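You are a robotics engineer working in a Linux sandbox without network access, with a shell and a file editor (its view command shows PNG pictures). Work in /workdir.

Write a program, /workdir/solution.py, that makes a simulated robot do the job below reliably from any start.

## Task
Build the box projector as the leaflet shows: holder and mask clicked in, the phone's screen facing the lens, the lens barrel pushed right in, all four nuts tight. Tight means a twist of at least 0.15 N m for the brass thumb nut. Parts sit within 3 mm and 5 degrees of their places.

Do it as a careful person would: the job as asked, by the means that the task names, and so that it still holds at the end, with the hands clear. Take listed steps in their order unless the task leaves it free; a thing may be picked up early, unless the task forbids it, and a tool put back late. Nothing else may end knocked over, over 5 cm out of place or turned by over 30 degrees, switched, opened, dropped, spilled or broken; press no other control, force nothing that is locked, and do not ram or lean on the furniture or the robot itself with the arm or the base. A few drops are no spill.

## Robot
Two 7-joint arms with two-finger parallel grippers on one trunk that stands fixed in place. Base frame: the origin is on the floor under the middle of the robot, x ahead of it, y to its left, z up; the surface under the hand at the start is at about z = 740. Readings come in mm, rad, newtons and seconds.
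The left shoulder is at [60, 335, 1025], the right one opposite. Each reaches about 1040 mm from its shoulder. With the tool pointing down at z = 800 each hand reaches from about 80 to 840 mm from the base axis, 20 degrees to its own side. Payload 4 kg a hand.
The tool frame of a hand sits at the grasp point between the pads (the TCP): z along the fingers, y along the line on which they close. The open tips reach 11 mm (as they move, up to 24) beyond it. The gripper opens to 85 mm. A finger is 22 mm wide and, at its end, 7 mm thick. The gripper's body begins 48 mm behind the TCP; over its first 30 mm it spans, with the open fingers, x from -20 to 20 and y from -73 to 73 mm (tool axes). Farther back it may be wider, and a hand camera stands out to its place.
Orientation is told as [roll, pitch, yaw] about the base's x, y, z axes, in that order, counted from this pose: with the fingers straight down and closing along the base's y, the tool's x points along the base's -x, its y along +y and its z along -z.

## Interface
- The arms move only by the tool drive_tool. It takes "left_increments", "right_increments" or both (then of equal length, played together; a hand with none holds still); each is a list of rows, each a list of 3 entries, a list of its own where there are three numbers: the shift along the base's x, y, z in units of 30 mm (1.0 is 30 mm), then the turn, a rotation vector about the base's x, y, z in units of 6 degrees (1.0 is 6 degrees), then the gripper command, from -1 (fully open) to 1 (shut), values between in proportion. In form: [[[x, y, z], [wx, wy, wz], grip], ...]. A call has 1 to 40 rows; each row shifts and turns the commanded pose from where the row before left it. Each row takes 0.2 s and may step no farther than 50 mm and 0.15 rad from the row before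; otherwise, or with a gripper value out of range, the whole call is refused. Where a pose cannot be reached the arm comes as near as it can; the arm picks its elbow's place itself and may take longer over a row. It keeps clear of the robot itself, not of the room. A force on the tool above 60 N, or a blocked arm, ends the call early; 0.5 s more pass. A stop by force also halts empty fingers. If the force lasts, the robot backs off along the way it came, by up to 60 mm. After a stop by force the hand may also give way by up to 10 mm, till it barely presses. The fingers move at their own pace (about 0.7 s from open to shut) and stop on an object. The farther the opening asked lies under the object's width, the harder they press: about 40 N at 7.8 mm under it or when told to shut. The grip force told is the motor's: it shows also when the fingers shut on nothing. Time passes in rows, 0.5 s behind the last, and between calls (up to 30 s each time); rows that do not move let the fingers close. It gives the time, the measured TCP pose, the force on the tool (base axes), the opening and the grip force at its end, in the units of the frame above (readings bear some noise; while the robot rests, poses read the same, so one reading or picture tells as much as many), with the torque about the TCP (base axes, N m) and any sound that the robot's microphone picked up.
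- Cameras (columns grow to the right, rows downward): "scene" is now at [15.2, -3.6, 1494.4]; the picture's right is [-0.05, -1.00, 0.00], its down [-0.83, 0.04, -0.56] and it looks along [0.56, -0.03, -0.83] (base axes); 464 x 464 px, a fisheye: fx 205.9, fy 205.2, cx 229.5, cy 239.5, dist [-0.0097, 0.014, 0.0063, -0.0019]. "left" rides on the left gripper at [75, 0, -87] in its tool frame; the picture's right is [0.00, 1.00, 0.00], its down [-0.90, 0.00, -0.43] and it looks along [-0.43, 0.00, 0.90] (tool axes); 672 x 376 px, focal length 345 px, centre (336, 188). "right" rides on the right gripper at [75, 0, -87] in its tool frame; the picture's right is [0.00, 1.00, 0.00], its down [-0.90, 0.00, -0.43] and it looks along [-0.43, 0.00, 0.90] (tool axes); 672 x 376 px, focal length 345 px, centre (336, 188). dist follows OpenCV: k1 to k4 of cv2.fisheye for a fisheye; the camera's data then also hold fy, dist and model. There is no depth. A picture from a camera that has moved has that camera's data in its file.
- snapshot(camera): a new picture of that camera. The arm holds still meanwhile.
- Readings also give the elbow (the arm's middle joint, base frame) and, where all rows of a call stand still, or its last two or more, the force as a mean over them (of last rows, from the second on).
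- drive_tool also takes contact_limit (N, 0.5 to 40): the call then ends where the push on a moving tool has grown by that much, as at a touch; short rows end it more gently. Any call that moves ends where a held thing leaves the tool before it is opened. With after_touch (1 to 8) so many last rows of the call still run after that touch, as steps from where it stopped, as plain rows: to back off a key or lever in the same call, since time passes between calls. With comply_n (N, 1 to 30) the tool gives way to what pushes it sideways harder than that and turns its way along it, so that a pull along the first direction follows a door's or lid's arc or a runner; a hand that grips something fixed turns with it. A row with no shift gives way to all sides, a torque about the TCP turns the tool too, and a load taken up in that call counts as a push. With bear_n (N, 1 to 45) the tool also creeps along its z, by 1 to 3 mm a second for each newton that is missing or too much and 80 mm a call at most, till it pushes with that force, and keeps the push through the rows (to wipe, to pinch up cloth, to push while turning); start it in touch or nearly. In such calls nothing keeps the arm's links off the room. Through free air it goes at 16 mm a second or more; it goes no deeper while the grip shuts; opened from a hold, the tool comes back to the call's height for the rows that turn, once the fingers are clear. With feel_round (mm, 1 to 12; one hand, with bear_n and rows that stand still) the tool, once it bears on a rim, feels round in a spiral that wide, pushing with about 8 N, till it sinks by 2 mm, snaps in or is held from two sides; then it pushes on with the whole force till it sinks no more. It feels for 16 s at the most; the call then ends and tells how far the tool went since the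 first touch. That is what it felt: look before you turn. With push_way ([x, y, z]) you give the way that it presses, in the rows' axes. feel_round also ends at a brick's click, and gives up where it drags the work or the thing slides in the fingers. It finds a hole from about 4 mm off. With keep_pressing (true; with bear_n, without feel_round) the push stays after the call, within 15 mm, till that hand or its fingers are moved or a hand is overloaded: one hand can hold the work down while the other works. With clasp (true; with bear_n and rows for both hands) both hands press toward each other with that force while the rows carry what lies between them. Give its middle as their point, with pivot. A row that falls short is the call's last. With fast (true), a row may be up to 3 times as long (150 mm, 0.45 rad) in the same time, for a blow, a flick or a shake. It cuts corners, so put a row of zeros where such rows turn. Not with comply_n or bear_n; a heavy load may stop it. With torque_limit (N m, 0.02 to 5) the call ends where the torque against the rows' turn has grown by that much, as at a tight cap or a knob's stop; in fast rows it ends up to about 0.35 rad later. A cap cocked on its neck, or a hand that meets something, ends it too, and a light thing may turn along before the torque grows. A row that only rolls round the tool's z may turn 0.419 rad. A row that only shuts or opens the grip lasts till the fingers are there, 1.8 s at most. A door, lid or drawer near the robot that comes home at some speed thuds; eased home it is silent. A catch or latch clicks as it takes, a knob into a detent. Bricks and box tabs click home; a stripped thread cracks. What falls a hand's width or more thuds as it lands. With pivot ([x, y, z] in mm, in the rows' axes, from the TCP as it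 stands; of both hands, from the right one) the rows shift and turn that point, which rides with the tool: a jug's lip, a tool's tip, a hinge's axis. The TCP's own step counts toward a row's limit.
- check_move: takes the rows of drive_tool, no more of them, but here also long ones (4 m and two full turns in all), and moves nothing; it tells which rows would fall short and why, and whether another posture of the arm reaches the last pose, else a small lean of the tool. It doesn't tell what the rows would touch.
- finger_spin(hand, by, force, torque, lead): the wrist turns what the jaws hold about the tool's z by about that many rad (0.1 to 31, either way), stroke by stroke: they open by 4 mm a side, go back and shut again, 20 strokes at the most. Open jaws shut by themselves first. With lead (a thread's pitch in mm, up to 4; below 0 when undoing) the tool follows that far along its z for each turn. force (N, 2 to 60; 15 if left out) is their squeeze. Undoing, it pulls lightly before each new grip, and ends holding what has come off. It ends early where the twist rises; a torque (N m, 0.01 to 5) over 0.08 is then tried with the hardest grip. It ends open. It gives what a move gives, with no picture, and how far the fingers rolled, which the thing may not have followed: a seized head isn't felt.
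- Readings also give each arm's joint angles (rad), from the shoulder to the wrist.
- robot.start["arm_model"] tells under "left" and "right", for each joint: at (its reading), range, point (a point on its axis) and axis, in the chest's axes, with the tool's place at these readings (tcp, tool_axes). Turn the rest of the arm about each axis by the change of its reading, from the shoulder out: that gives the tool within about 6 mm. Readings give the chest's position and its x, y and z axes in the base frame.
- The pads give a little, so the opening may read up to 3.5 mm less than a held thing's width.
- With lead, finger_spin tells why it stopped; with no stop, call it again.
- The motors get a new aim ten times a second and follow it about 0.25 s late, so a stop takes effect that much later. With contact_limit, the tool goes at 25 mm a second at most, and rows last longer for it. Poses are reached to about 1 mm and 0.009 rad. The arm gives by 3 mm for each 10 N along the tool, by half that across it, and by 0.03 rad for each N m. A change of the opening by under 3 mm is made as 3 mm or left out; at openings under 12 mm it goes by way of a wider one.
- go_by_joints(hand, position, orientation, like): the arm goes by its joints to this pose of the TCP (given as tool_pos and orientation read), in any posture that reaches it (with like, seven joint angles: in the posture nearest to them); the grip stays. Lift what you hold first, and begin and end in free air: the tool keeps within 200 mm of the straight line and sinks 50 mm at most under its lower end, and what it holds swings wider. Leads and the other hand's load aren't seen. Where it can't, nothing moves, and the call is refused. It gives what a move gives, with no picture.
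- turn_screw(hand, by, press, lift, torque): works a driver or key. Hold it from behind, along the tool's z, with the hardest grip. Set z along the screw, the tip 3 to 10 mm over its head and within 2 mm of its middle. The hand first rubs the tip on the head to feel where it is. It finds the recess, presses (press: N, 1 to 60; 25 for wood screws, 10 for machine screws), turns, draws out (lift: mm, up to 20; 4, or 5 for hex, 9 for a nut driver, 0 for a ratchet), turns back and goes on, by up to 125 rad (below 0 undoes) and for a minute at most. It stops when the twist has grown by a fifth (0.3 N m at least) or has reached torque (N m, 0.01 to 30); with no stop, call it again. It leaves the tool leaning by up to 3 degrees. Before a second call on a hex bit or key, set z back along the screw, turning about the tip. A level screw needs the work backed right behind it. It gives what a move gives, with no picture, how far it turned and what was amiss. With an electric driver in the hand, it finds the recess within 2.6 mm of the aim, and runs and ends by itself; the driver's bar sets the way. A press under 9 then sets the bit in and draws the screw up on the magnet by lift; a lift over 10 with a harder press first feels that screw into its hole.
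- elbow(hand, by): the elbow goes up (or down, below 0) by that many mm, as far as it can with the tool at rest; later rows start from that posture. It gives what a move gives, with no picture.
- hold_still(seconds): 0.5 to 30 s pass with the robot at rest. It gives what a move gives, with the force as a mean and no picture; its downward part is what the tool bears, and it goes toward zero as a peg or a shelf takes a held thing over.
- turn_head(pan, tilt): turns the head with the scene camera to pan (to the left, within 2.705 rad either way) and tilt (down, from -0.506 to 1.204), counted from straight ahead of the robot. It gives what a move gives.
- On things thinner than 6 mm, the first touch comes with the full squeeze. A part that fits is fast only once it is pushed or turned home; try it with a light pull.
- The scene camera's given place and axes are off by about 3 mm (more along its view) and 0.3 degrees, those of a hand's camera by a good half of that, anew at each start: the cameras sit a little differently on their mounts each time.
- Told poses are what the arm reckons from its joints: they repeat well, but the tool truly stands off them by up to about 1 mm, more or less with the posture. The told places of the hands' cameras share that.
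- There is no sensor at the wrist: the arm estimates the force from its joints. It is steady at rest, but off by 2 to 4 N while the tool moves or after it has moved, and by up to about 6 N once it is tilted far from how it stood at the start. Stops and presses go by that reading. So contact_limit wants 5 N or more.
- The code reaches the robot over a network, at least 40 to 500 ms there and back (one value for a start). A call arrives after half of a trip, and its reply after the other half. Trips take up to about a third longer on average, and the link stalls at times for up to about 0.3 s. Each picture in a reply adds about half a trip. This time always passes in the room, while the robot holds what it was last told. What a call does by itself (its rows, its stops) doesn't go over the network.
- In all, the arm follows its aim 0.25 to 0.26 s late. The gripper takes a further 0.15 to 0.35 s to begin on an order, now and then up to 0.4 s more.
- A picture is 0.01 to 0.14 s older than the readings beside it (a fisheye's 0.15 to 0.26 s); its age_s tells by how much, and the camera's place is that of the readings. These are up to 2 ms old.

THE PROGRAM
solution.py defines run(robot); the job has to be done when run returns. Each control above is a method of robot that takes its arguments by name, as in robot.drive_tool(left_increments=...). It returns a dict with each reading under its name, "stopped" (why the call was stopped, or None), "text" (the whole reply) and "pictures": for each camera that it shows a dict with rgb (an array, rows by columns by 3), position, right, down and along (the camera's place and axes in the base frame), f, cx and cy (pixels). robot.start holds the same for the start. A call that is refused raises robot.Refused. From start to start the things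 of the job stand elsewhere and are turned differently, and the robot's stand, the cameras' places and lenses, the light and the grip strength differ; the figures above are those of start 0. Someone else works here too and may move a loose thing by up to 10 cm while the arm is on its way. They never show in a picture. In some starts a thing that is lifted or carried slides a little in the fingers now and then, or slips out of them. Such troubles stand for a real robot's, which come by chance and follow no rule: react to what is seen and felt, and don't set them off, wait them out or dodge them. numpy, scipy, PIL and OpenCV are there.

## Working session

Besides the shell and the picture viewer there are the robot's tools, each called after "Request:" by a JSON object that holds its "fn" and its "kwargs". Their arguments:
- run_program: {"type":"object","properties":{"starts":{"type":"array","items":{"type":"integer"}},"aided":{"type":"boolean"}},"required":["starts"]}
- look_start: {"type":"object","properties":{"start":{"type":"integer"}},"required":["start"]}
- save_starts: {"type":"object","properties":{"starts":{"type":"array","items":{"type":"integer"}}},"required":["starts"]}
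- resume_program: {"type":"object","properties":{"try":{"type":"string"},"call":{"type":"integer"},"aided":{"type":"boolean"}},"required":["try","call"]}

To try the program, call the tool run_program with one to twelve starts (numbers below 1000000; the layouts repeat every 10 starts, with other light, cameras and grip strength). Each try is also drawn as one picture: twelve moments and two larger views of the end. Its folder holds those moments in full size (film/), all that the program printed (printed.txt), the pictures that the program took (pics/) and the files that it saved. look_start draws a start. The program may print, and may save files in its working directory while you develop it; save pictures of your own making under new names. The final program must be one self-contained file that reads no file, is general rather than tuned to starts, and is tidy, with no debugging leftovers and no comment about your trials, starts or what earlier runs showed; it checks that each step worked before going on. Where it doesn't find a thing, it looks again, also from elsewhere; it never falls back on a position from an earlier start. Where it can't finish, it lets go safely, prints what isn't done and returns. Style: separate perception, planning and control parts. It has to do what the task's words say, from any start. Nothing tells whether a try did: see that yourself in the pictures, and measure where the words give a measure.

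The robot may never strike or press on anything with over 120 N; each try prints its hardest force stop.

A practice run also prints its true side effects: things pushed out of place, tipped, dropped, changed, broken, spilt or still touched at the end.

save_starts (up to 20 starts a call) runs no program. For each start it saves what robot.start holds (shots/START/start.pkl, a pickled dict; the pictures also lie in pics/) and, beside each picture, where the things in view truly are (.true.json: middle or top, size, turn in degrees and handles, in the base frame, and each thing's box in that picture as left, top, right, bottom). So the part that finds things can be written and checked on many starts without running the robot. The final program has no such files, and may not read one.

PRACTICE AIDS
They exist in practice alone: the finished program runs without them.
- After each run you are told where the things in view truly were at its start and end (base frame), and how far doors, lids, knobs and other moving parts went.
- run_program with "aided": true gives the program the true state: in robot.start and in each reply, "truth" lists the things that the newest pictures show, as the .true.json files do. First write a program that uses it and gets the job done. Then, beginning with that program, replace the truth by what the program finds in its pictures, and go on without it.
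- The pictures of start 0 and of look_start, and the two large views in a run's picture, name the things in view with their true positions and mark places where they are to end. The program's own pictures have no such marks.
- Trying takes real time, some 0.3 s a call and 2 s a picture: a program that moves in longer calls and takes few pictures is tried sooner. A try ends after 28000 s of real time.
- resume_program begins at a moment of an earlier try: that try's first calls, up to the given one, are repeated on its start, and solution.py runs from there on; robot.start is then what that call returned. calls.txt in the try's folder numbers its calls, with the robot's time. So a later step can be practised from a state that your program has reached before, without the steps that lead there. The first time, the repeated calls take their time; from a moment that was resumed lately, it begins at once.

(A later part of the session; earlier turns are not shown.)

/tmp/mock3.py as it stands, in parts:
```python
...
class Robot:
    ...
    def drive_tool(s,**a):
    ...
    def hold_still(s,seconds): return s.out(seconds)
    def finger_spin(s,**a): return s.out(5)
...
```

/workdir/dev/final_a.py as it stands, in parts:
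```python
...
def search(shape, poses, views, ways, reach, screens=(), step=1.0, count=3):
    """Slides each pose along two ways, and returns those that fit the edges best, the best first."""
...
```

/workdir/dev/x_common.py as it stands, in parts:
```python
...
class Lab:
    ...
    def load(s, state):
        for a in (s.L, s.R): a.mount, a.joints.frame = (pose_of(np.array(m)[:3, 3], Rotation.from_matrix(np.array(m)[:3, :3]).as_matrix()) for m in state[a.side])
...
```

```bash
cd /workdir; cat > solution.py <<'E'
import numpy as np
from scipy.spatial.transform import Rotation
HOME = np.array([629.8, 153.6, 872.0])
def show(tag, r):
    nut = [(t["centre"], t["yaw"], t["tilt"]) for t in r.get("truth") or [] if "nut" in t["name"] and t["centre"][2] > 800 and t["centre"][1] > 100]
    extra = [l[:90] for l in r["text"].split("\n") if l.startswith(("stopped", "fingers", "strokes", "heard")) or "reach" in l]
    print(tag, round(r["clock"]), r["left_tool_pos"], "yaw %.2f" % r["left_orientation"][2], "q7 %.2f" % r["left_joint angles"][6], "ez %d" % r["left_elbow"][2], "Tz", r["left_ft_torque"][2], nut, extra)
    return r
def prepare(robot, r):
    g = 1 - 2 * r["left_opening"] / 85
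    if r["left_joint angles"][6] > 2.5:
        r = show(" unwind", robot.drive_tool(left_increments=[[[0, 0, 0], [0, 0, 5 / 6], g]] * 18))
    d = (HOME - r["left_tool_pos"]) / 30
    return robot.drive_tool(left_increments=[[d.tolist(), [-np.degrees(r["left_orientation"][0]) / 6 * 0, 0, 0], g]])
def run(robot):
    r = show("start", robot.hold_still(seconds=0.5))
    def spin(r, **k):
        r = prepare(robot, r)
        return show("spin %s" % k, robot.finger_spin(hand="left", force=15, **k))
    for torque in (0.25, 0.25, 0.2, 0.2):
        r = spin(r, by=31, torque=torque, lead=1.0)
    for torque in (0.12, 0.2, 0.25):
        r = spin(r, by=-1.5, torque=0.6, lead=-1.0)
        g = 1 - 2 * 37 / 85
        r = robot.drive_tool(left_increments=[[[0, 0, 0], [0, 0, 0], g]] * 5)
        r = spin(r, by=31, torque=torque, lead=1.0)
E
```

```text
(no output)
```

Request:
{"fn": "resume_program", "kwargs": {"try": "027_start244", "call": 684, "aided": true}}

```text
start 244: the program ran to its end; ended at 2068 s after 26 calls; force stops 0; side effects: none; picture: runs/030_start244/film.png
truly, at the start (base frame, mm): white phone middle [715.0, -50.0, 778.0], turned 179.0 degrees; grooved corner post middle [414.0, 498.0, 780.0], turned -14.0 degrees; grooved corner post middle [402.0, 378.0, 750.0], turned 103.0 degrees; grooved corner post middle [441.0, 398.0, 780.0], turned -78.0 degrees; grooved corner post middle [329.0, 266.0, 780.0], turned 111.0 degrees; long blue panel middle [736.0, -280.0, 787.0], turned -90.0 degrees; long blue panel middle [692.0, -280.0, 787.0], turned -90.0 degrees; plain red panel middle [646.0, -310.0, 787.0], turned -90.0 degrees; red lens panel middle [575.0, -310.0, 787.0], turned -90.0 degrees; lens barrel middle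 [511.0, -170.0, 782.0], turned -90.0 degrees; projector lid middle [662.0, 377.0, 761.0], turned -90.0 degrees; teal phone holder middle [741.0, 91.0, 764.0], turned 1.0 degrees; black light mask middle [492.0, -310.0, 790.0], turned 0.0 degrees; brass thumb nut middle [452.0, 261.0, 751.0], turned 116.0 degrees; brass thumb nut middle [525.0, 268.0, 756.0], turned -23.0 degrees; brass thumb nut middle [602.0, 223.0, 756.0], turned -90.0 degrees
truly, at the end (base frame, mm): grooved corner post middle [490.0, 154.0, 798.0], turned -90.0 degrees; grooved corner post middle [630.0, 153.0, 798.0], turned -180.0 degrees; grooved corner post middle [490.0, -42.0, 798.0], turned 90.0 degrees; long blue panel middle [490.0, 56.0, 799.0], turned -90.0 degrees; plain red panel middle [561.0, 154.0, 799.0], turned 180.0 degrees; projector lid middle [559.0, 55.0, 850.0], turned -90.0 degrees; brass thumb nut middle [452.0, 262.0, 751.0], turned 118.0 degrees; brass thumb nut middle [630.0, 153.0, 849.0], turned -141.0 degrees; brass thumb nut middle [630.0, -43.0, 849.0], turned 152.0 degrees; brass thumb nut middle [694.0, 223.0, 756.0], turned -173.0 degrees; projector parts board middle [610.0, 55.0, 754.0], turned -90.0 degrees; projector base middle [560.0, 55.0, 798.0], turned -90.0 degrees; projector leaflet middle [872.0, 38.0, 873.0], turned -91.0 degrees
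start 1824 [629.8, 154.3, 873.0] yaw -0.93 q7 3.06 ez 1078 Tz -0.23 [([630.0, 153.0, 849.0], -137.0, 0)] []
 unwind 1829 [630.3, 153.9, 873.2] yaw 0.65 q7 1.52 ez 1139 Tz -0.05 [([630.0, 153.0, 849.0], -137.0, 0)] []
spin {'by': 31, 'torque': 0.25, 'lead': 1.0} 1842 [630.5, 153.6, 871.8] yaw 0.43 q7 1.73 ez 1142 Tz -0.2 [([630.0, 153.0, 849.0], -137.0, 0)] ['fingers rolled: 0.192', 'strokes: 2', 'stopped: the twist at the wrist rose to the torque asked for']
spin {'by': 31, 'torque': 0.25, 'lead': 1.0} 1907 [628.1, 156.5, 866.7] yaw -0.93 q7 3.06 ez 1102 Tz -0.23 [([631.0, 153.0, 849.0], -140.0, 0)] ['fingers rolled: 4.014', 'strokes: 8']
 unwind 1912 [628.2, 156.3, 866.3] yaw 0.64 q7 1.53 ez 1134 Tz -0.11 [([631.0, 153.0, 849.0], -140.0, 0)] []
spin {'by': 31, 'torque': 0.2, 'lead': 1.0} 1926 [630.7, 153.3, 872.3] yaw 0.41 q7 1.78 ez 1140 Tz -0.15 [([630.0, 153.0, 849.0], -140.0, 0)] ['fingers rolled: 0.035', 'strokes: 2', 'stopped: the twist at the wrist rose to the torque asked for']
spin {'by': 31, 'torque': 0.2, 'lead': 1.0} 1938 [630.1, 153.4, 872.6] yaw 0.37 q7 1.81 ez 1144 Tz -0.18 [([630.0, 153.0, 849.0], -140.0, 0)] ['fingers rolled: 0.017', 'strokes: 2', 'stopped: the twist at the wrist rose to the torque asked for']
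spin {'by': -1.5, 'torque': 0.6, 'lead': -1.0} 1949 [630.0, 153.4, 872.5] yaw 1.87 q7 0.62 ez 1273 Tz -0.17 [([630.0, 154.0, 849.0], -139.0, 0)] ['fingers rolled: -1.501', 'strokes: 2']
spin {'by': 31, 'torque': 0.12, 'lead': 1.0} 1964 [630.4, 153.7, 871.4] yaw 1.87 q7 0.63 ez 1273 Tz -0.22 [([630.0, 154.0, 849.0], -139.0, 0)] ['fingers rolled: 0.0', 'strokes: 2', 'stopped: the twist at the wrist rose to the torque asked for']
spin {'by': -1.5, 'torque': 0.6, 'lead': -1.0} 1974 [630.9, 153.7, 872.3] yaw -2.91 q7 -0.58 ez 1304 Tz -0.11 [([630.0, 154.0, 849.0], -139.0, 0)] ['fingers rolled: -1.501', 'strokes: 2']
spin {'by': 31, 'torque': 0.2, 'lead': 1.0} 1990 [629.8, 153.9, 872.5] yaw 3.03 q7 -0.28 ez 1303 Tz -0.29 [([630.0, 154.0, 849.0], -139.0, 0)] ['fingers rolled: 0.297', 'strokes: 2', 'stopped: the twist at the wrist rose to the torque asked for']
spin {'by': -1.5, 'torque': 0.6, 'lead': -1.0} 2000 [630.2, 153.5, 872.3] yaw -1.75 q7 -1.55 ez 1305 Tz -0.06 [([630.0, 154.0, 849.0], -138.0, 0)] ['fingers rolled: -1.501', 'strokes: 2']
spin {'by': 31, 'torque': 0.25, 'lead': 1.0} 2067 [629.8, 154.2, 872.4] yaw -0.91 q7 3.08 ez 1121 Tz -0.13 [([630.0, 153.0, 849.0], -141.0, 0)] ['fingers rolled: 8.063', 'strokes: 7']
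```

```bash
cd /workdir; cat runs/030_start244/printed.txt
```

```text
start 1824 [629.8, 154.3, 873.0] yaw -0.93 q7 3.06 ez 1078 Tz -0.23 [([630.0, 153.0, 849.0], -137.0, 0)] []
 unwind 1829 [630.3, 153.9, 873.2] yaw 0.65 q7 1.52 ez 1139 Tz -0.05 [([630.0, 153.0, 849.0], -137.0, 0)] []
spin {'by': 31, 'torque': 0.25, 'lead': 1.0} 1842 [630.5, 153.6, 871.8] yaw 0.43 q7 1.73 ez 1142 Tz -0.2 [([630.0, 153.0, 849.0], -137.0, 0)] ['fingers rolled: 0.192', 'strokes: 2', 'stopped: the twist at the wrist rose to the torque asked for']
spin {'by': 31, 'torque': 0.25, 'lead': 1.0} 1907 [628.1, 156.5, 866.7] yaw -0.93 q7 3.06 ez 1102 Tz -0.23 [([631.0, 153.0, 849.0], -140.0, 0)] ['fingers rolled: 4.014', 'strokes: 8']
 unwind 1912 [628.2, 156.3, 866.3] yaw 0.64 q7 1.53 ez 1134 Tz -0.11 [([631.0, 153.0, 849.0], -140.0, 0)] []
spin {'by': 31, 'torque': 0.2, 'lead': 1.0} 1926 [630.7, 153.3, 872.3] yaw 0.41 q7 1.78 ez 1140 Tz -0.15 [([630.0, 153.0, 849.0], -140.0, 0)] ['fingers rolled: 0.035', 'strokes: 2', 'stopped: the twist at the wrist rose to the torque asked for']
spin {'by': 31, 'torque': 0.2, 'lead': 1.0} 1938 [630.1, 153.4, 872.6] yaw 0.37 q7 1.81 ez 1144 Tz -0.18 [([630.0, 153.0, 849.0], -140.0, 0)] ['fingers rolled: 0.017', 'strokes: 2', 'stopped: the twist at the wrist rose to the torque asked for']
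spin {'by': -1.5, 'torque': 0.6, 'lead': -1.0} 1949 [630.0, 153.4, 872.5] yaw 1.87 q7 0.62 ez 1273 Tz -0.17 [([630.0, 154.0, 849.0], -139.0, 0)] ['fingers rolled: -1.501', 'strokes: 2']
spin {'by': 31, 'torque': 0.12, 'lead': 1.0} 1964 [630.4, 153.7, 871.4] yaw 1.87 q7 0.63 ez 1273 Tz -0.22 [([630.0, 154.0, 849.0], -139.0, 0)] ['fingers rolled: 0.0', 'strokes: 2', 'stopped: the twist at the wrist rose to the torque asked for']
spin {'by': -1.5, 'torque': 0.6, 'lead': -1.0} 1974 [630.9, 153.7, 872.3] yaw -2.91 q7 -0.58 ez 1304 Tz -0.11 [([630.0, 154.0, 849.0], -139.0, 0)] ['fingers rolled: -1.501', 'strokes: 2']
spin {'by': 31, 'torque': 0.2, 'lead': 1.0} 1990 [629.8, 153.9, 872.5] yaw 3.03 q7 -0.28 ez 1303 Tz -0.29 [([630.0, 154.0, 849.0], -139.0, 0)] ['fingers rolled: 0.297', 'strokes: 2', 'stopped: the twist at the wrist rose to the torque asked for']
spin {'by': -1.5, 'torque': 0.6, 'lead': -1.0} 2000 [630.2, 153.5, 872.3] yaw -1.75 q7 -1.55 ez 1305 Tz -0.06 [([630.0, 154.0, 849.0], -138.0, 0)] ['fingers rolled: -1.501', 'strokes: 2']
spin {'by': 31, 'torque': 0.25, 'lead': 1.0} 2067 [629.8, 154.2, 872.4] yaw -0.91 q7 3.08 ez 1121 Tz -0.13 [([630.0, 153.0, 849.0], -141.0, 0)] ['fingers rolled: 8.063', 'strokes: 7']
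```

```bash
cd /workdir; python - <<'E'
import glob,re,numpy as np
seqs=[];A=[]
for f in sorted(glob.glob('runs/019_*/log.txt')+glob.glob('runs/021_*/log.txt')+glob.glob('runs/026_*/log.txt')+glob.glob('runs/018_*/log.txt')):
    cur=[];kind=None;prev=None
    for l in open(f):
        if 'CARRY' in l:
            if cur: seqs.append((f[5:17],cur)); cur=[]
            kind=re.search(r'CARRY (.*?) (left|right)',l)[1]
        m=re.search(r"finge (\w).* q \[([^]]*)\].*rolled: ([-\d.]+)', 'strokes: (\d+)'(.*)",l)
        if m: cur.append((float(m[3]),'stopped' in m[5],float(m[2].split()[-1]),m[1]))
        m=re.search(r"anchor (\w+) \[([^]]*)\] q ([\d.]+) (\d+)",l)
        if m:
            e=(kind,float(m[3]),int(m[4]),np.abs(np.array(m[2].split(),float)[:3]).max(),f[5:17])
            if prev is None: prev=e
            else: A.append((prev,e)); prev=None
    if cur: seqs.append((f[5:17],cur))
tot=[]
for n,s in seqs:
    k=next((i for i,x in enumerate(s) if x[1]),None)
    if k is None: print('no stop',n,s); continue
    t=sum(x[0] for x in s[:k+1]); tot.append(t)
    if t<31.5 or t>37 or sum(x[0] for x in s[k+1:])>0.6: print(n,round(t,1),[(round(x[0],1),int(x[1]),x[2]) for x in s])
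print(len(tot),np.percentile(tot,[0,5,50,95,100]))
q7=np.array([x[2] for n,s in seqs for x in s]); print(len(q7),(q7>2.5).mean(),(q7>3.0).sum(),q7.max(),q7.min(), set(x[3] for n,s in seqs for x in s))
for kind in dict.fromkeys(a[0][0] for a in A):
    b=np.array([max(a[1]*(a[2]>20),c[1]*(c[2]>20)) for a,c in A if a[0]==kind]); print(kind,len(b),np.percentile(b,[0,1,10,50]).round(2))
E
grep -n "class Kinematics" -A40 dev/s4_planning.py | head -70; grep -n "^def turned" -A5 dev/s1_geometry.py; grep -n "^def along" -A14 dev/s1_geometry.py; grep -n "finger_spin" -A25 dev/mock.py | head -50
```

```text
018_start120 33.9 [(15.9, 0, 2.83), (15.7, 0, 2.83), (2.4, 1, 1.56), (6.0, 1, -1.02)]
018_start120 33.9 [(15.9, 0, 2.89), (15.7, 0, 2.91), (2.4, 1, 1.82), (1.7, 1, 0.93)]
018_start120 43.3 [(15.2, 0, 2.97), (15.5, 0, 2.82), (5.8, 0, 0.68), (6.8, 1, 0.41), (6.8, 0, 1.59), (0.0, 1, 1.69)]
018_start120 34.4 [(15.4, 0, 2.98), (15.7, 0, 3.01), (3.4, 1, 0.65), (6.2, 1, 0.69)]
018_start121 33.7 [(15.7, 0, 2.82), (12.6, 0, 2.84), (5.4, 1, 1.6), (1.0, 1, 1.64)]
018_start121 34.8 [(15.9, 0, 2.88), (15.7, 0, 2.89), (3.2, 1, 0.09), (3.1, 1, 0.1)]
018_start121 34.3 [(16.1, 0, 2.96), (15.7, 0, 2.98), (2.5, 1, 1.82), (1.5, 1, 0.52)]
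018_start123 33.7 [(15.5, 0, 2.69), (12.6, 0, 2.67), (5.6, 1, 1.62), (1.0, 1, 1.65)]
018_start123 34.1 [(15.9, 0, 2.81), (15.7, 0, 2.83), (2.5, 1, 1.79), (1.5, 1, 0.4)]
018_start123 34.1 [(15.0, 0, 2.95), (15.5, 0, 2.58), (3.5, 1, 0.42), (5.2, 1, 2.34)]
019_start136 30.6 [(16.6, 0, -2.67), (12.7, 0, -2.81), (1.2, 1, -1.32), (0.0, 1, -1.48), (0.0, 1, -1.66), (0.0, 1, -1.8), (2.9, 1, -1.87)]
019_start137 33.8 [(14.2, 0, 0.89), (16.4, 0, -2.71), (3.2, 1, -0.17), (0.0, 1, -0.28), (0.0, 1, -0.39), (0.0, 1, -0.48), (3.4, 1, 0.01)]
019_start139 33.7 [(16.8, 0, -2.77), (15.7, 0, -2.73), (1.2, 1, -1.34), (0.0, 1, -1.46), (0.3, 1, -1.76), (0.0, 1, -1.89), (1.5, 1, -0.54)]
026_start221 34.3 [(16.1, 0, 2.97), (15.7, 0, 2.99), (2.5, 1, 1.67), (1.6, 1, 0.4)]
026_start226 34.0 [(15.2, 0, 2.9), (15.7, 0, 2.93), (3.1, 1, 0.45), (1.5, 1, 1.84)]
026_start234 34.6 [(15.9, 0, 2.88), (12.6, 0, 2.89), (6.1, 1, 0.1), (3.4, 1, 0.6)]
026_start234 35.2 [(13.8, 0, 2.99), (12.6, 0, 3.04), (8.8, 0, 0.93), (0.0, 1, 1.0), (2.0, 1, 1.03)]
69 [30.561  33.719  34.085  34.7978 43.284 ]
310 0.4 6 3.05 -2.82 {'l', 'r'}
holder 116 [0.93 0.94 0.95 0.98]
phone 143 [0.92 0.94 0.96 0.98]
mask 126 [0.94 0.95 0.97 0.98]
post 745 [0.92 0.94 0.96 0.99]
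blue panel 371 [0.95 0.99 1.   1.  ]
lens panel 197 [0.79 0.86 0.91 1.  ]
plain red panel 198 [0.94 0.96 1.   1.  ]
lens barrel 165 [0.81 0.88 0.99 1.  ]
lid 148 [0.88 0.89 0.99 1.  ]
nut 838 [0.87 0.91 0.96 1.  ]
12:class Kinematics:
13-    """An arm's joints. frame: the pose of the base plate as this arm reckons it; shunned: tool poses that have failed."""
14-
15-    EASY = np.array([-0.4, 0.55, -1.0, 1.45, 0.45, 1.45, 0.0])
16-    ELBOWS = (-1.0, -0.6, -1.4, -0.2, 0.3)
17-    WRIST = 309.6
18-    LONGEST = 733.0
19-
20-    def __init__(self, model, chest, tool):
21-        self.frame = np.eye(4)
22-        self.shunned = []
23-        self.zero, self.limits, self.tool = np.array(model["at"]), np.array(model["range"]), tool
24-        self.points = apply(chest, model["point"])
25-        self.axes = unit(np.array(model["axis"]) @ chest[:3, :3].T)
26-        self.twists = np.zeros((7, 4, 4))
27-        self.twists[:, :3, :3] = np.cross(np.eye(3), self.axes[:, None])
28-        self.twists[:, :3, 3] = np.cross(self.points, self.axes)
29-
30-    @property
31-    def shoulder(self):
32-        return apply(inverse(self.frame), self.points[1])
33-
34-    def links(self, angles):
35-        change = (angles - self.zero)[..., None, None]
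36-        turns = np.eye(4) + np.sin(change) * self.twists + (1 - np.cos(change)) * (self.twists @ self.twists)
37-        return np.stack(list(itertools.accumulate(turns.swapaxes(0, 1), np.matmul, initial=np.tile(inverse(self.frame), (len(angles), 1, 1)))), 1)
38-
39-    def forward(self, angles):
40-        return self.links(np.atleast_2d(angles))[:, -1] @ self.tool
41-
42-    def skeleton(self, angles):
43-        """Points along the upper arm and the forearm, for all the postures."""
44-        links = self.links(np.atleast_2d(angles))
45-        shoulder, elbow, wrist = (links[:, k, :3] @ np.r_[self.points[k], 1] for k in (1, 3, 5))
46-        return np.r_[np.linspace(shoulder, elbow, 9), np.linspace(elbow, wrist, 8)].reshape(-1, 3)
47-
48-    def solve(self, poses, seeds):
49-        """Joint angles for the poses, with the third joint as in the seeds; NaN where there are none."""
50-        angles = seeds.copy()
51-        marks = np.array([[0, 0, 0, 1], [0, 0, -self.WRIST, 1]]).T
52-        wanted, free = (poses @ marks)[:, :3].swapaxes(1, 2), [0, 1, 3, 4, 5]
61:def turned(pose, rotation, about=None):
62-    """The pose turned in the room about a point (its own origin if none is given)."""
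63-    about = pose[:3, 3] if about is None else about
64-    return pose_of(about + rotation @ (pose[:3, 3] - about), rotation @ pose[:3, :3])
65-
66-
95:def along(poses, step=10.0, angle=5.0):
96-    """Poses along the straight ways from one pose to the next."""
97-    return np.array([poses[0], *(p for a, b in zip(poses, poses[1:]) for p in between(a, b, step, angle))])
98-
99-
100-def tool_axes(yaw, tilt):
101-    """Fingers down, then tilted about the closing line (camera upward) and turned about z."""
102-    return turn(Z, yaw) @ turn(Y, tilt) @ TOOL_DOWN
103-
104-
105-def box(x, y, z):
106-    """A box from three ranges; a single number stands for a width about zero."""
107-    return np.array([(-r / 2, r / 2) if np.isscalar(r) else sorted(r) for r in (x, y, z)], float).T
108-
109-
34:    def finger_spin(s,**a): return s.out(5)
35-    def snapshot(s,camera):
36-        p=dict(s.start['pictures'][camera]); C=s.T[camera]@s.mt[camera]; p.update(position=C[:3,3],right=C[:3,0],down=C[:3,1],along=C[:3,2],rgb=p['rgb']*0)
37-        return dict(text='',stopped=None,pictures={camera:p})
38-N=int(sys.argv[1]) if len(sys.argv)>1 else 0
39-BASES={0:(560,55),1:(610,155),2:(560,-45),3:(610,105),4:(560,55),5:(610,155),6:(610,5),7:(610,55),8:(610,155),9:(560,5)}
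40-FOUND=pickle.load(open('/workdir/dev/found%d.pkl'%N,'rb'))
41-m.calibrate=lambda vs:(vs[0].mount,np.eye(4))
42-m.find_base=lambda v,h:m.pose_of((*BASES[N],761),m.turn(m.Z,-90))
43-m.refine=lambda shape,pose,*a,**k:m.Fit(pose,.9,200,None)
44-m.locate=m.refine
45-m.colour_share=lambda *a:1
46-m.wood_colour=lambda v:m.USUAL_WOOD
47-m.sunk=lambda c:0
48-m.detect=lambda kind,wanted,*a:[p for k,p in FOUND if k==kind.name][:wanted]
49-m.log_view=lambda *a:None
50-CUR={}
51-oi=m.Handling.__init__
52-def ni(s,*a): oi(s,*a); CUR['h']=s
53-m.Handling.__init__=ni
54-od=Robot.drive_tool
55-def nd(s,**a):
56-    r=od(s,**a); h=CUR.get('h'); r['stopped']=None; r['text']=''
57-    if h and h.arm.side+'_increments' in a:
58-        k=h.arm.side
59-        if a[k+'_increments'][-1][2]==1:
--
70:Robot.finger_spin=fs
71-m.run(Robot(N)); print('dry run ok',m.DEV['calls'],'calls',round(m.DEV['clock']),'s')
```

```bash
cd /workdir; cat dev/common.py; cat dev/t_v.py | head -40; grep -n "class Shape" -A32 dev/s1_geometry.py dev/s2_kit.py | cut -d- -f3- | head -60; sed -n 1,243p dev/s3_perception.py
```

```text
import pickle,os
note=lambda *a:None
for _f in ['s1_geometry.py','s2_kit.py','s3_perception.py','s4_planning.py','s5_control.py','s6_job.py']:
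    if os.path.exists('/workdir/dev/'+_f): exec(compile(open('/workdir/dev/'+_f).read(),_f,'exec'))
leaflet_steps=lambda:list(LEAFLET)
from v import load,sheet,rect,bgr
np.set_printoptions(precision=2,suppress=True,linewidth=200)
BASES={0:(560,55),1:(610,155),2:(560,-45),3:(610,105),4:(560,55),5:(610,155),6:(610,5),7:(610,55),8:(610,155),9:(560,5)}
def trueB(s): return pose_of((*BASES[s%10],761),turn(Z,-90))
def camera_pose(p): return pose_of(p['position'],camera_axes(p))
def on_tool(s,side):
    d=pickle.load(open(f'/workdir/shots/{s}/start.pkl','rb'))
    tool=pose_of(d[side+'_tool_pos'],Rotation.from_euler('xyz',d[side+'_orientation']).as_matrix()@TOOL_DOWN)
    return inverse(tool)@camera_pose(d['pictures'][side])
ME=pickle.load(open('/workdir/dev/me.pkl','rb'))
def vw(s,n,run='007_start%d',side=None):
    p=load(run%s if '%' in run else run,n); side=side or p.get('side','left')
    ot=on_tool(s,side); v=View(p,inverse(trueB(s))@camera_pose(p)@inverse(ot),ot@ME[s,side[0].upper()],p.get('opening',85)); v.truth=p.get('truth'); return v
def draw(shape,pose,view,screens=(),s=2,im=None,col=(0,255,0)):
    if im is None: im=cv2.resize(view.rgb[...,::-1],None,fx=s,fy=s,interpolation=cv2.INTER_CUBIC)
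    e,px,n=visible_edges(shape,pose,view,screens)
    for u in px: cv2.circle(im,(int(round((u[0]+.5)*s-.5)),int(round((u[1]+.5)*s-.5))),0 if s<2 else 1,col,-1)
    return im
def zoom(shape,pose,view,w=440,h=330,screens=()):
    e,px,n=visible_edges(shape,pose,view,screens)
    lo,hi=px.min(0)-8,px.max(0)+8; s=min(w/(hi-lo)[0],h/(hi-lo)[1],6); c=(lo+hi)/2
    M=np.array([[s,0,w/2-s*c[0]],[0,s,h/2-s*c[1]]]); im=cv2.warpAffine(view.rgb[...,::-1].copy(),M,(w,h),flags=cv2.INTER_CUBIC)
    for u in px@M[:,:2].T+M[:,2]: cv2.circle(im,(int(round(u[0])),int(round(u[1]))),1,(0,255,0),-1)
    return im
def kin(s,side):
    d=pickle.load(open(f'/workdir/shots/{s}/start.pkl','rb'))
    tool=pose_of(d[side+'_tool_pos'],Rotation.from_euler('xyz',d[side+'_orientation']).as_matrix()@TOOL_DOWN)
    k=Kinematics(d['arm_model'][side],pose_of(d['chest position'],np.array(d['chest axes']).T),tool); k.side=side; k.frame=trueB(s); return k
def true_parts(s):
    """approximate poses in B from the saved truth"""
    tr={}
    for n in ['Ls0','Ls1','Ls2','Ls3','Lc0']:
        for t in load('007_start%d'%s,n)['truth']: tr[(t['name'],tuple(t['centre']))]=t
    out=[]; iB=inverse(trueB(s))
    for (n,c),t in tr.items():
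        k=POST if 'post' in n else NUT if 'nut' in n else LID if 'lid' in n else HOLDER if 'holder' in n else None
        if k is None: continue
        R=turn(Z,t['yaw'])
        if k is POST and t['tilt']==90: R=R@turn(X,90)
        if k is HOLDER and t['tilt']==90: R=R@turn(Y,90)
        out.append((k,iB@pose_of(c,R)))
    if s==0: out.append((NUT,iB@pose_of((690,233,756))))
    if s==8: out.append((NUT,iB@pose_of((708,323,756))))
    for k in (PHONE,MASK,BLUE,RED,LENS,BARREL): out+=[(k,r) for r in k.racks]
    return out
def describe(t):
    z=t[:3,2]; return 'tilt %3.0f camup %4.1f camdir %4.0f'%(np.degrees(np.arccos(-z[2].clip(-1,1))),t[2,0],np.degrees(np.arctan2(t[1,0],t[0,0])))
def lv(run,n):
    p=load(run,'v%03d'%n); v=View(p,p['tool'],p['mount'],p['opening'],p.get('wood',USUAL_WOOD)); v.truth=p['truth']; v.frame=p['frame']; v.side=p['side']; return v
import sys; from common import *
run=sys.argv[1]; ns=[int(a) for a in sys.argv[2:]]
sheet([bgr(load(run,'v%03d'%n)) for n in ns],'v.png',2)
for n in ns[:1]:
    for t in load(run,'v%03d'%n)['truth'] or []: print(t['name'],t['centre'],t['yaw'],t['tilt'])
dev/s2_kit.py:8:class Shape:
    """Boxes for bulk, patches of colour, and edges to look for: point, direction, brighter side (0: either)."""

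    def __init__(self, boxes, paint, edges=None, drums=()):
        self.boxes = np.array(boxes)
        self.corners = corners_of(boxes)
        self.paint = paint
        self.edges = edges if edges is not None else lit(sharp_edges(boxes))
        self.drums = drums

    def edges_from(self, eye):
        """The fixed edges and the flanks of the drums (axis, diameter, middle, length) as the eye sees them."""
        edges = [self.edges]
        for axis, diameter, middle, length in self.drums:
            line = np.eye(3)[axis]
            toward = (eye - middle) * (1 - line)
            cos = diameter / 2 / max(np.linalg.norm(toward), 1e-6)
            steps = np.linspace(-0.4, 0.4, max(5, int(length / 2.5)))[:, None] * length * line
            for side in (-1, 1) if cos < 0.9 else ():
                out = cos * unit(toward) + side * math.sqrt(1 - cos ** 2) * np.cross(line, unit(toward))
                edges.append(np.c_[middle + diameter / 2 * out + steps, np.tile([*line, 0], (len(steps), 1))])
        return np.vstack(edges)


def lit(edges, inside=0):
    return np.c_[edges, np.full(len(edges), inside)]


def around(centre, width):
    return centre - width / 2, centre + width / 2


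SIGNS = list(itertools.product((-1, 1), repeat=2))


# ======================================================================================
# Perception
# ======================================================================================

USUAL_WOOD = np.array([200.0, 172.0, 142.0])

# Tests on the logarithms of red over green, blue over green and brightness, each against the base plate's wood.
COLOURS = {
    "teal": lambda red, blue, light: (red < -0.35) & (blue < 0.45),
    "blue": lambda red, blue, light: blue > 0.55,
    "red": lambda red, blue, light: (red > 0.35) & (blue > -0.15),
    "brass": lambda red, blue, light: blue < -0.25,
    "brown": lambda red, blue, light: (red > np.where(light < -1.1, -0.03, 0.05)) & (red < 0.35) & (blue > -0.2),
    "grey": lambda red, blue, light: (np.abs(red + 0.15) < 0.12) & (blue < 0.5),
    "pale": lambda red, blue, light: (np.abs(red + 0.15) < 0.12) & (light > -1.1),
    "black": lambda red, blue, light: (red < 0) & (light < -0.6),
    "dark": lambda red, blue, light: light < -1.0,
}


class View:
    """A picture of a hand's camera. tool: where the hand was; mount: where the camera sits on it."""

    def __init__(self, picture, tool, mount, opening, wood=USUAL_WOOD):
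        self.rgb = np.asarray(picture["rgb"], np.uint8)
        self.focal = picture["f"]
        self.centre = np.array([picture["cx"], picture["cy"]]) - 0.5
        self.size = np.array(self.rgb.shape[1::-1])
        self.tool, self.mount, self.opening, self.wood = tool, mount, opening, wood
        self.blocked = []
        self.smooth = cv2.GaussianBlur(np.sqrt(self.rgb.astype(np.float32) * 255 + 400), (0, 0), 0.7)

    @property
    def camera(self):
        return self.tool @ self.mount

    @property
    def eye(self):
        return self.camera[:3, 3]

    def colours(self):
        logs = np.log((cv2.GaussianBlur(self.rgb.astype(np.float32), (0, 0), 0.8) + 3) / (self.wood + 3))
        tones = logs[..., 0] - logs[..., 1], logs[..., 2] - logs[..., 1], logs.mean(2)
        masks = {name: test(*tones) for name, test in COLOURS.items()}
        masks["brass"] |= (self.rgb[..., :2].min(2) > 250) & (self.rgb[..., 2] < 245)
        return masks

    def edge_maps(self):
        """How clearly an edge runs across each of twelve directions, at each pixel: in full, half and quarter size."""
        slopes = [cv2.Sobel(self.smooth, cv2.CV_32F, *order, scale=1 / 8) for order in ((1, 0), (0, 1))]
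        xx, xy, yy = ((slopes[i] * slopes[j]).sum(2) for i, j in ((0, 0), (0, 1), (1, 1)))
        maps = []
        for angle in np.arange(12) * np.pi / 12:
            cos, sin = math.cos(angle), math.sin(angle)
            across = np.maximum(xx * cos ** 2 + 2 * xy * cos * sin + yy * sin ** 2, 0)
            clear = np.sqrt(across) - 1.5 * np.sqrt(np.maximum(xx + yy - across, 0))
            maps.append(cv2.dilate(np.clip(28 * clear - 28, 0, 255).astype(np.uint8), np.ones((3, 3), np.uint8)))
        sizes = [np.array([cv2.GaussianBlur(m, (0, 0), 0.8) for m in maps])]
        for _ in range(2):
            sizes.append(np.array([cv2.pyrDown(cv2.dilate(m, np.ones((4, 4), np.uint8))) for m in sizes[-1]]))
        return sizes

    def project(self, points, camera=None):
        local = apply(inverse(self.camera if camera is None else camera), points)
        return self.centre + self.focal * local[..., :2] / np.maximum(local[..., 2:], 1.0)

    def rays(self, pixels):
        flat = (np.asarray(pixels, float) - self.centre) / self.focal
        return np.concatenate([flat, np.ones_like(flat[..., :1])], -1) @ self.camera[:3, :3].T

    def on_level(self, pixels, height):
        rays = self.rays(pixels)
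        return self.eye + rays * (height - self.eye[2]) / np.minimum(rays[..., 2:], -0.05)

    def inside(self, pixels, border=4):
        return ((pixels > border) & (pixels < self.size - 1 - border)).all(-1)

    def shows(self, points, screens=()):
        seen = self.inside(self.project(points))
        for solid in (Solid(finger_boxes(round(self.opening)), self.tool), *self.blocked, *screens):
            if seen.any():
                seen[seen] = ~solid.hides(points[seen], self.eye, -1.0)
        return seen

    def at(self, image, points):
        pixels = np.clip(np.round(self.project(points)).astype(int), 0, self.size - 1)
        return image[pixels[..., 1], pixels[..., 0]]

    def sample(self, image, pixels):
        pixels = pixels.astype(np.float32)
        return cv2.remap(image, pixels[..., 0], pixels[..., 1], cv2.INTER_CUBIC, borderMode=cv2.BORDER_REPLICATE)


def camera_axes(picture):
    return Rotation.from_matrix(np.column_stack([picture["right"], picture["down"], picture["along"]])).as_matrix()


def visible_edges(shape, pose, view, screens=()):
    """The shape's edge points in the view: in its own frame, in the picture, and their normals there."""
    edges = shape.edges_from(apply(inverse(pose), view.eye))
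    points = apply(pose, edges[:, :3])
    seen = view.shows(points, screens)
    seen[seen] = ~Solid(shape.boxes, pose).hides(points[seen], view.eye)
    edges, points = edges[seen], points[seen]
    pixels = view.project(points)
    along = view.project(points + edges[:, 3:6] @ pose[:3, :3].T) - pixels
    return edges, pixels, unit(along)[:, ::-1] * (1, -1)


def find_edges(view, pixels, normals, polarity, span):
    """How far along its normal the best edge lies from each pixel, and how strong it is."""
    steps = np.arange(-span - 1, span + 1.01, 0.5)
    line = pixels[:, None] + steps[:, None] * normals[:, None]
    beside = normals[:, None, ::-1] * (1, -1)
    profile = sum(view.sample(view.smooth, line + k * beside) for k in (-1, 0, 1)) / 3
    slope = profile[:, 2:] - profile[:, :-2]
    steps = steps[1:-1]
    strength = np.linalg.norm(slope, axis=2)
    peak = (strength[:, 1:-1] >= strength[:, :-2]) & (strength[:, 1:-1] > strength[:, 2:])
    peak &= slope[:, 1:-1].sum(2) * polarity[:, None] >= 0
    merit = peak * np.sqrt(strength[:, 1:-1]) * np.exp(-0.5 * (steps[1:-1] / span) ** 2)
    best = merit.argmax(1) + 1
    rows = np.arange(len(pixels))
    left, top, right = (strength[rows, best + k] for k in (-1, 0, 1))
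    fine = np.clip((left - right) / np.minimum(2 * (left - 2 * top + right), -1e-6), -0.5, 0.5)
    return steps[best] + 0.5 * fine, top * (merit.max(1) > 0)


@dataclass
class Match:
    """Edge points of a model and the lines in a picture that they should lie on."""
    view: View
    points: np.ndarray
    targets: np.ndarray
    normals: np.ndarray
    weights: np.ndarray

    def errors(self, pose, camera=None):
        return ((self.view.project(apply(pose, self.points), camera) - self.targets) * self.normals).sum(1)


def match_edges(shape, pose, view, span, screens=()):
    edges, pixels, normals = visible_edges(shape, pose, view, screens)
    if len(edges) == 0:
        return Match(view, edges[:, :3], pixels, normals, np.zeros(0))
    offset, strength = find_edges(view, pixels, normals, edges[:, 6], span)
    weights = np.clip((strength - 3.0) / 8.0, 0, 1)
    return Match(view, edges[:, :3], pixels + offset[:, None] * normals, normals, weights)


def solve(errors, weights, spread, start, scale, worth_at_most=60):
    """Robust least squares with a zero-mean prior. Returns the values and their covariance."""
    values = start.copy()
    base = errors(values)
    jacobian = np.column_stack([(errors(values + 0.01 * e) - base) / 0.01 for e in np.eye(len(values))])
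    prior = np.diag(1 / np.asarray(spread, float) ** 2)
    worth = weights / (0.3 ** 2 * max(1.0, weights.sum() / worth_at_most))
    for _ in range(5):
        now = base + jacobian @ (values - start)
        weighted = jacobian.T * (worth / (1 + (now / scale) ** 2) ** 2)
        normal = weighted @ jacobian + prior
        values = values - np.linalg.solve(normal, weighted @ now + prior @ values)
    return values, np.linalg.inv(normal)


@dataclass
class Fit:
    pose: np.ndarray
    quality: float
    count: int
    doubt: np.ndarray


def refine(shape, pose, views, spread, screens=(), axes=np.eye(3), spans=(5, 4, 3, 2, 2), start=None):
    """Fits the shape's edges to the pictures. spread: how far it may shift and turn along the axes."""
    change = np.zeros(6)
    if start is not None:
        change = (difference(start, pose).reshape(2, 3) @ axes).ravel()
    for span in spans:
        matches = [match_edges(shape, nudged(pose, change, axes), view, span, screens) for view in views]
        weights = np.concatenate([m.weights for m in matches])
        if weights.sum() < 6:
            return Fit(pose, 0.0, len(weights), np.asarray(spread, float))

        def errors(values):
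            moved = nudged(pose, values, axes)
            return np.concatenate([m.errors(moved) for m in matches])

        change, covariance = solve(errors, weights, spread, change, 0.5 * span)
    quality = float(np.mean(weights * (np.abs(errors(change)) < 0.9)))
    return Fit(nudged(pose, change, axes), quality, len(weights), np.sqrt(np.diag(covariance)))


def calibrate(views):
    """From views of the base plate: the camera's true mount, and the plate's pose in the views' frame."""
    fits = [refine(BASE, np.eye(4), [view], (6, 6, 6, 0.3, 0.3, 1), spans=(9, 6, 4, 3, 2, 2)) for view in views]
    matches = [match_edges(BASE, fit.pose, view, 2) for fit, view in zip(fits, views) if fit.quality > 0.5]
    if len(matches) < 3:
        raise Trouble("the base plate is not seen well enough")
    mount = views[0].mount

    def errors(values):
        camera, plate = mount @ nudged(np.eye(4), values[:6]), nudged(np.eye(4), values[6:12])
        return np.concatenate([m.errors(shifted(plate, shift), m.view.tool @ camera)
                               for m, shift in zip(matches, values[12:].reshape(-1, 3))])

    spread = np.r_[1.5, 1.5, 2, 0.2, 0.2, 0.2, 9, 9, 9, 0.03, 0.03, 2, np.full(3 * len(matches), 0.35)]
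    weights = np.concatenate([m.weights for m in matches])
    values = np.zeros(len(spread))
    for scale in (20, 3, 1):
        values, _ = solve(errors, weights, spread, values, scale, 400)
    return mount @ nudged(np.eye(4), values[:6]), nudged(np.eye(4), values[6:12])


def search(shape, poses, views, ways, reach, screens=(), step=1.0, count=3):
    """Slides each pose along two ways, and returns those that fit the edges best, the best first."""
    steps = [np.arange(-(r // step), r // step + 1) * step for r in np.broadcast_to(reach, 2)]
    scores = np.zeros((len(poses), *map(len, steps)), np.float32)
    sketch = np.vstack([apply(pose, shape.edges[::12, :3]) for pose in poses[::1 + len(poses) // 8]])
    views = [view for view in views if view.shows(sketch).any()]
    nearby = [[solid for solid in screens if solid.hides(sketch, view.eye, -3.0).any()] for view in views]
    for score, pose in zip(scores, poses):
        total = 10
        for view, solids in zip(views, nearby):
            edges, pixels, normals = visible_edges(shape, pose, view, solids)
            thin = slice(None, None, 1 + len(edges) // 250)
            points, pixels, normals = apply(pose, edges[thin, :3]), pixels[thin], normals[thin]
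            moves = [((view.project(points + way) - pixels)[:, None] * s[:, None]).astype(np.float32) for way, s in zip(ways, steps)]
            places = (pixels.astype(np.float32) + 0.5)[:, None, None] + moves[0][:, :, None] + moves[1][:, None]
            places = np.clip(places.astype(int), 0, view.size - 1)
            bins = np.round(np.arctan2(normals[:, 1], normals[:, 0]) * 12 / np.pi).astype(int) % 12
            score += view.edge_maps[0][bins[:, None, None], places[..., 1], places[..., 0]].sum(0)
            total += len(points)
        score /= 255 * total
    peaks = np.argwhere(scores == ndimage.maximum_filter(scores, (3, 5, 5)))
    peaks = peaks[np.argsort(-scores[tuple(peaks.T)])[:count]]
    return [shifted(poses[k], steps[0][i] * ways[0] + steps[1][j] * ways[1]) for k, i, j in peaks]
```

```bash
cd /workdir; cp -r dev/old/c11b dev/old/c11b_keep 2>/dev/null; cat dev/ed.py; cat dev/build.py; sed -n 52,100p dev/s4_planning.py; python - <<'E'
import pickle
d=pickle.load(open('/workdir/shots/0/start.pkl','rb'))
for s in ('left','right'):
    m=d['arm_model'][s]; print(s,m['range'],m['axis'][6],m['tool_axes'])
E
ls runs/027_start244/pics | grep png | head -40 | tr '\n' ' '
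```

```text
def sub(f,a,b,n=1):
    s=open('/workdir/dev/'+f).read(); assert a in s,(f,a); open('/workdir/dev/'+f,'w').write(s.replace(a,b,n))
def cut(f,start,end,new):
    s=open('/workdir/dev/'+f).read(); a=s.index(start); b=s.index(end,a) if end else len(s); open('/workdir/dev/'+f,'w').write(s[:a]+new+s[b:])
import sys,re
final='final' in sys.argv
job=[a for a in sys.argv[1:] if a.endswith('.py')] or ['s6_job.py']
src=open('/workdir/dev/s1_geometry.py').read()
if not final: src+=open('/workdir/dev/devlog.py').read()
for f in ['s2_kit.py','s3_perception.py','s4_planning.py','s5_control.py']+job: src+=open('/workdir/dev/'+f).read()
if final: src=''.join(l for l in src.splitlines(True) if '#DEV' not in l)
compile(src,'solution.py','exec')
open('/workdir/solution.py','w').write(src)
print(len(src.splitlines()),'lines')
        wanted, free = (poses @ marks)[:, :3].swapaxes(1, 2), [0, 1, 3, 4, 5]
        for _ in range(30):
            links = self.links(angles)
            now = (links[:, -1] @ self.tool @ marks)[:, :3].swapaxes(1, 2)
            error = (wanted - now).reshape(-1, 6, 1)
            if np.abs(error).max() < 0.05:
                break
            axes = (links[:, :7, :3, :3] @ self.axes[..., None])[:, free][..., 0]
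            points = ((links[:, :7, :3, :3] @ self.points[..., None])[..., 0] + links[:, :7, :3, 3])[:, free]
            slopes = np.cross(axes[:, :, None], now[:, None] - points[:, :, None]).reshape(-1, 5, 6)
            step = np.linalg.solve(slopes @ slopes.swapaxes(1, 2) + 60 * np.eye(5), slopes @ error)[..., 0]
            angles[:, free] += step / np.maximum(np.abs(step).max(1, keepdims=True) / 0.4, 1)
            angles[:, 3] = np.maximum(angles[:, 3], 0.05)
        rest = (self.forward(angles).swapaxes(1, 2) @ poses)[:, :2, 0]
        angles[:, 6] += np.arctan2(rest[:, 1], rest[:, 0]) * np.sign(self.axes[6] @ self.tool[:3, 2])
        angles = (angles + np.pi) % (2 * np.pi) - np.pi
        angles[np.abs(error).max((1, 2)) > 0.5] = np.nan
        return angles

    def strain(self, angles):
        """How awkward each posture is; infinite at a joint's end."""
        room = np.minimum(angles - self.limits[:, 0], self.limits[:, 1] - angles)
        strain = (np.maximum(0.4 - room, 0) ** 2).sum(-1) / 0.15 ** 2 + 0.15 * ((angles - self.EASY) ** 2).sum(-1)
        return np.where(room.min(-1) > 0.08, strain, np.inf)

    def posture(self, poses):
        """The strain and the joint angles of the easiest way to pass through all the poses without a flip."""
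        seeds = np.tile(self.EASY, (len(self.ELBOWS), len(poses), 1))
        seeds[..., 2] = np.array(self.ELBOWS)[:, None]
        angles = self.solve(np.tile(poses, (len(seeds), 1, 1)), seeds.reshape(-1, 7)).reshape(seeds.shape)
        other_shoulder = apply(inverse(self.frame), self.points[1] * (1, -1, 1))
        clear = np.linalg.norm(self.wrist(poses) - other_shoulder, axis=-1).min() > 150
        strain = np.where(clear & (np.ptp(angles, axis=1).max(1) < 1.6), self.strain(angles).max(1), np.inf)
        return strain.min(), angles[strain.argmin()]

    def wrist(self, poses):
        return poses[..., :3, 3] - self.WRIST * poses[..., :3, 2]

    def span(self, poses):
        return np.linalg.norm(self.wrist(poses) - self.shoulder, axis=-1)

    def rough_cost(self, poses, tilt_limit):
        """A quick judgement of tool poses: upright, camera on top and well within reach is best."""
        tilt = np.degrees(np.arccos(np.clip(-poses[..., 2, 2], -1, 1)))
        span = self.span(poses)
        cost = (tilt / 25) ** 2 + 2 * np.maximum(-poses[..., 2, 0], 0) + (np.maximum(span - 660, 0) / 35) ** 2
        failures = sum((np.linalg.norm(poses[..., :3, 3] - failed[:3, 3], axis=-1) < 40) & ((poses[..., :3, :3] * failed[:3, :3]).sum((-1, -2)) > 2.9)
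                       for failed in self.shunned)
        return np.where((tilt <= tilt_limit) & (span < self.LONGEST) & (span > 290) & (failures < 2), cost + 6 * failures, np.inf)
left [[-3.05433, 3.05433], [-2.19911, 2.19911], [-3.05433, 3.05433], [0.03491, 2.53073], [-3.05433, 3.05433], [-2.04204, 2.04204], [-3.05433, 3.05433]] [0.0005, 0.0004, -1.0] [[-1.0, 0.0008, -0.0005], [0.0008, 1.0, 0.0004], [0.0005, 0.0004, -1.0]]
right [[-3.05433, 3.05433], [-2.19911, 2.19911], [-3.05433, 3.05433], [0.03491, 2.53073], [-3.05433, 3.05433], [-2.04204, 2.04204], [-3.05433, 3.05433]] [-0.002, 0.0005, 1.0] [[-1.0, 0.0008, -0.002], [0.0008, 1.0, -0.0005], [0.002, -0.0005, -1.0]]
000_left.png 000_right.png 000_scene.png 001_left.png 006_left.png 011_left.png 017_left.png 021_left.png 025_left.png 031_right.png 035_right.png 041_right.png 045_right.png 049_right.png 053_right.png 057_right.png 060_right.png 064_right.png 069_left.png 073_left.png 076_left.png 080_left.png 083_left.png 087_left.png 093_left.png 097_left.png 1000_left.png 1003_left.png 1009_left.png 1019_left.png 1022_left.png 1031_left.png 1033_right.png 1036_left.png 1037_right.png 1041_left.png 1042_right.png 1045_left.png 1046_right.png 1049_left.png 
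```

Request:
{"fn": "save_starts", "kwargs": {"starts": [244]}}

```text
shots/244: start.pkl, pics/000_scene.true.json, pics/000_right.true.json, pics/000_left.true.json
```

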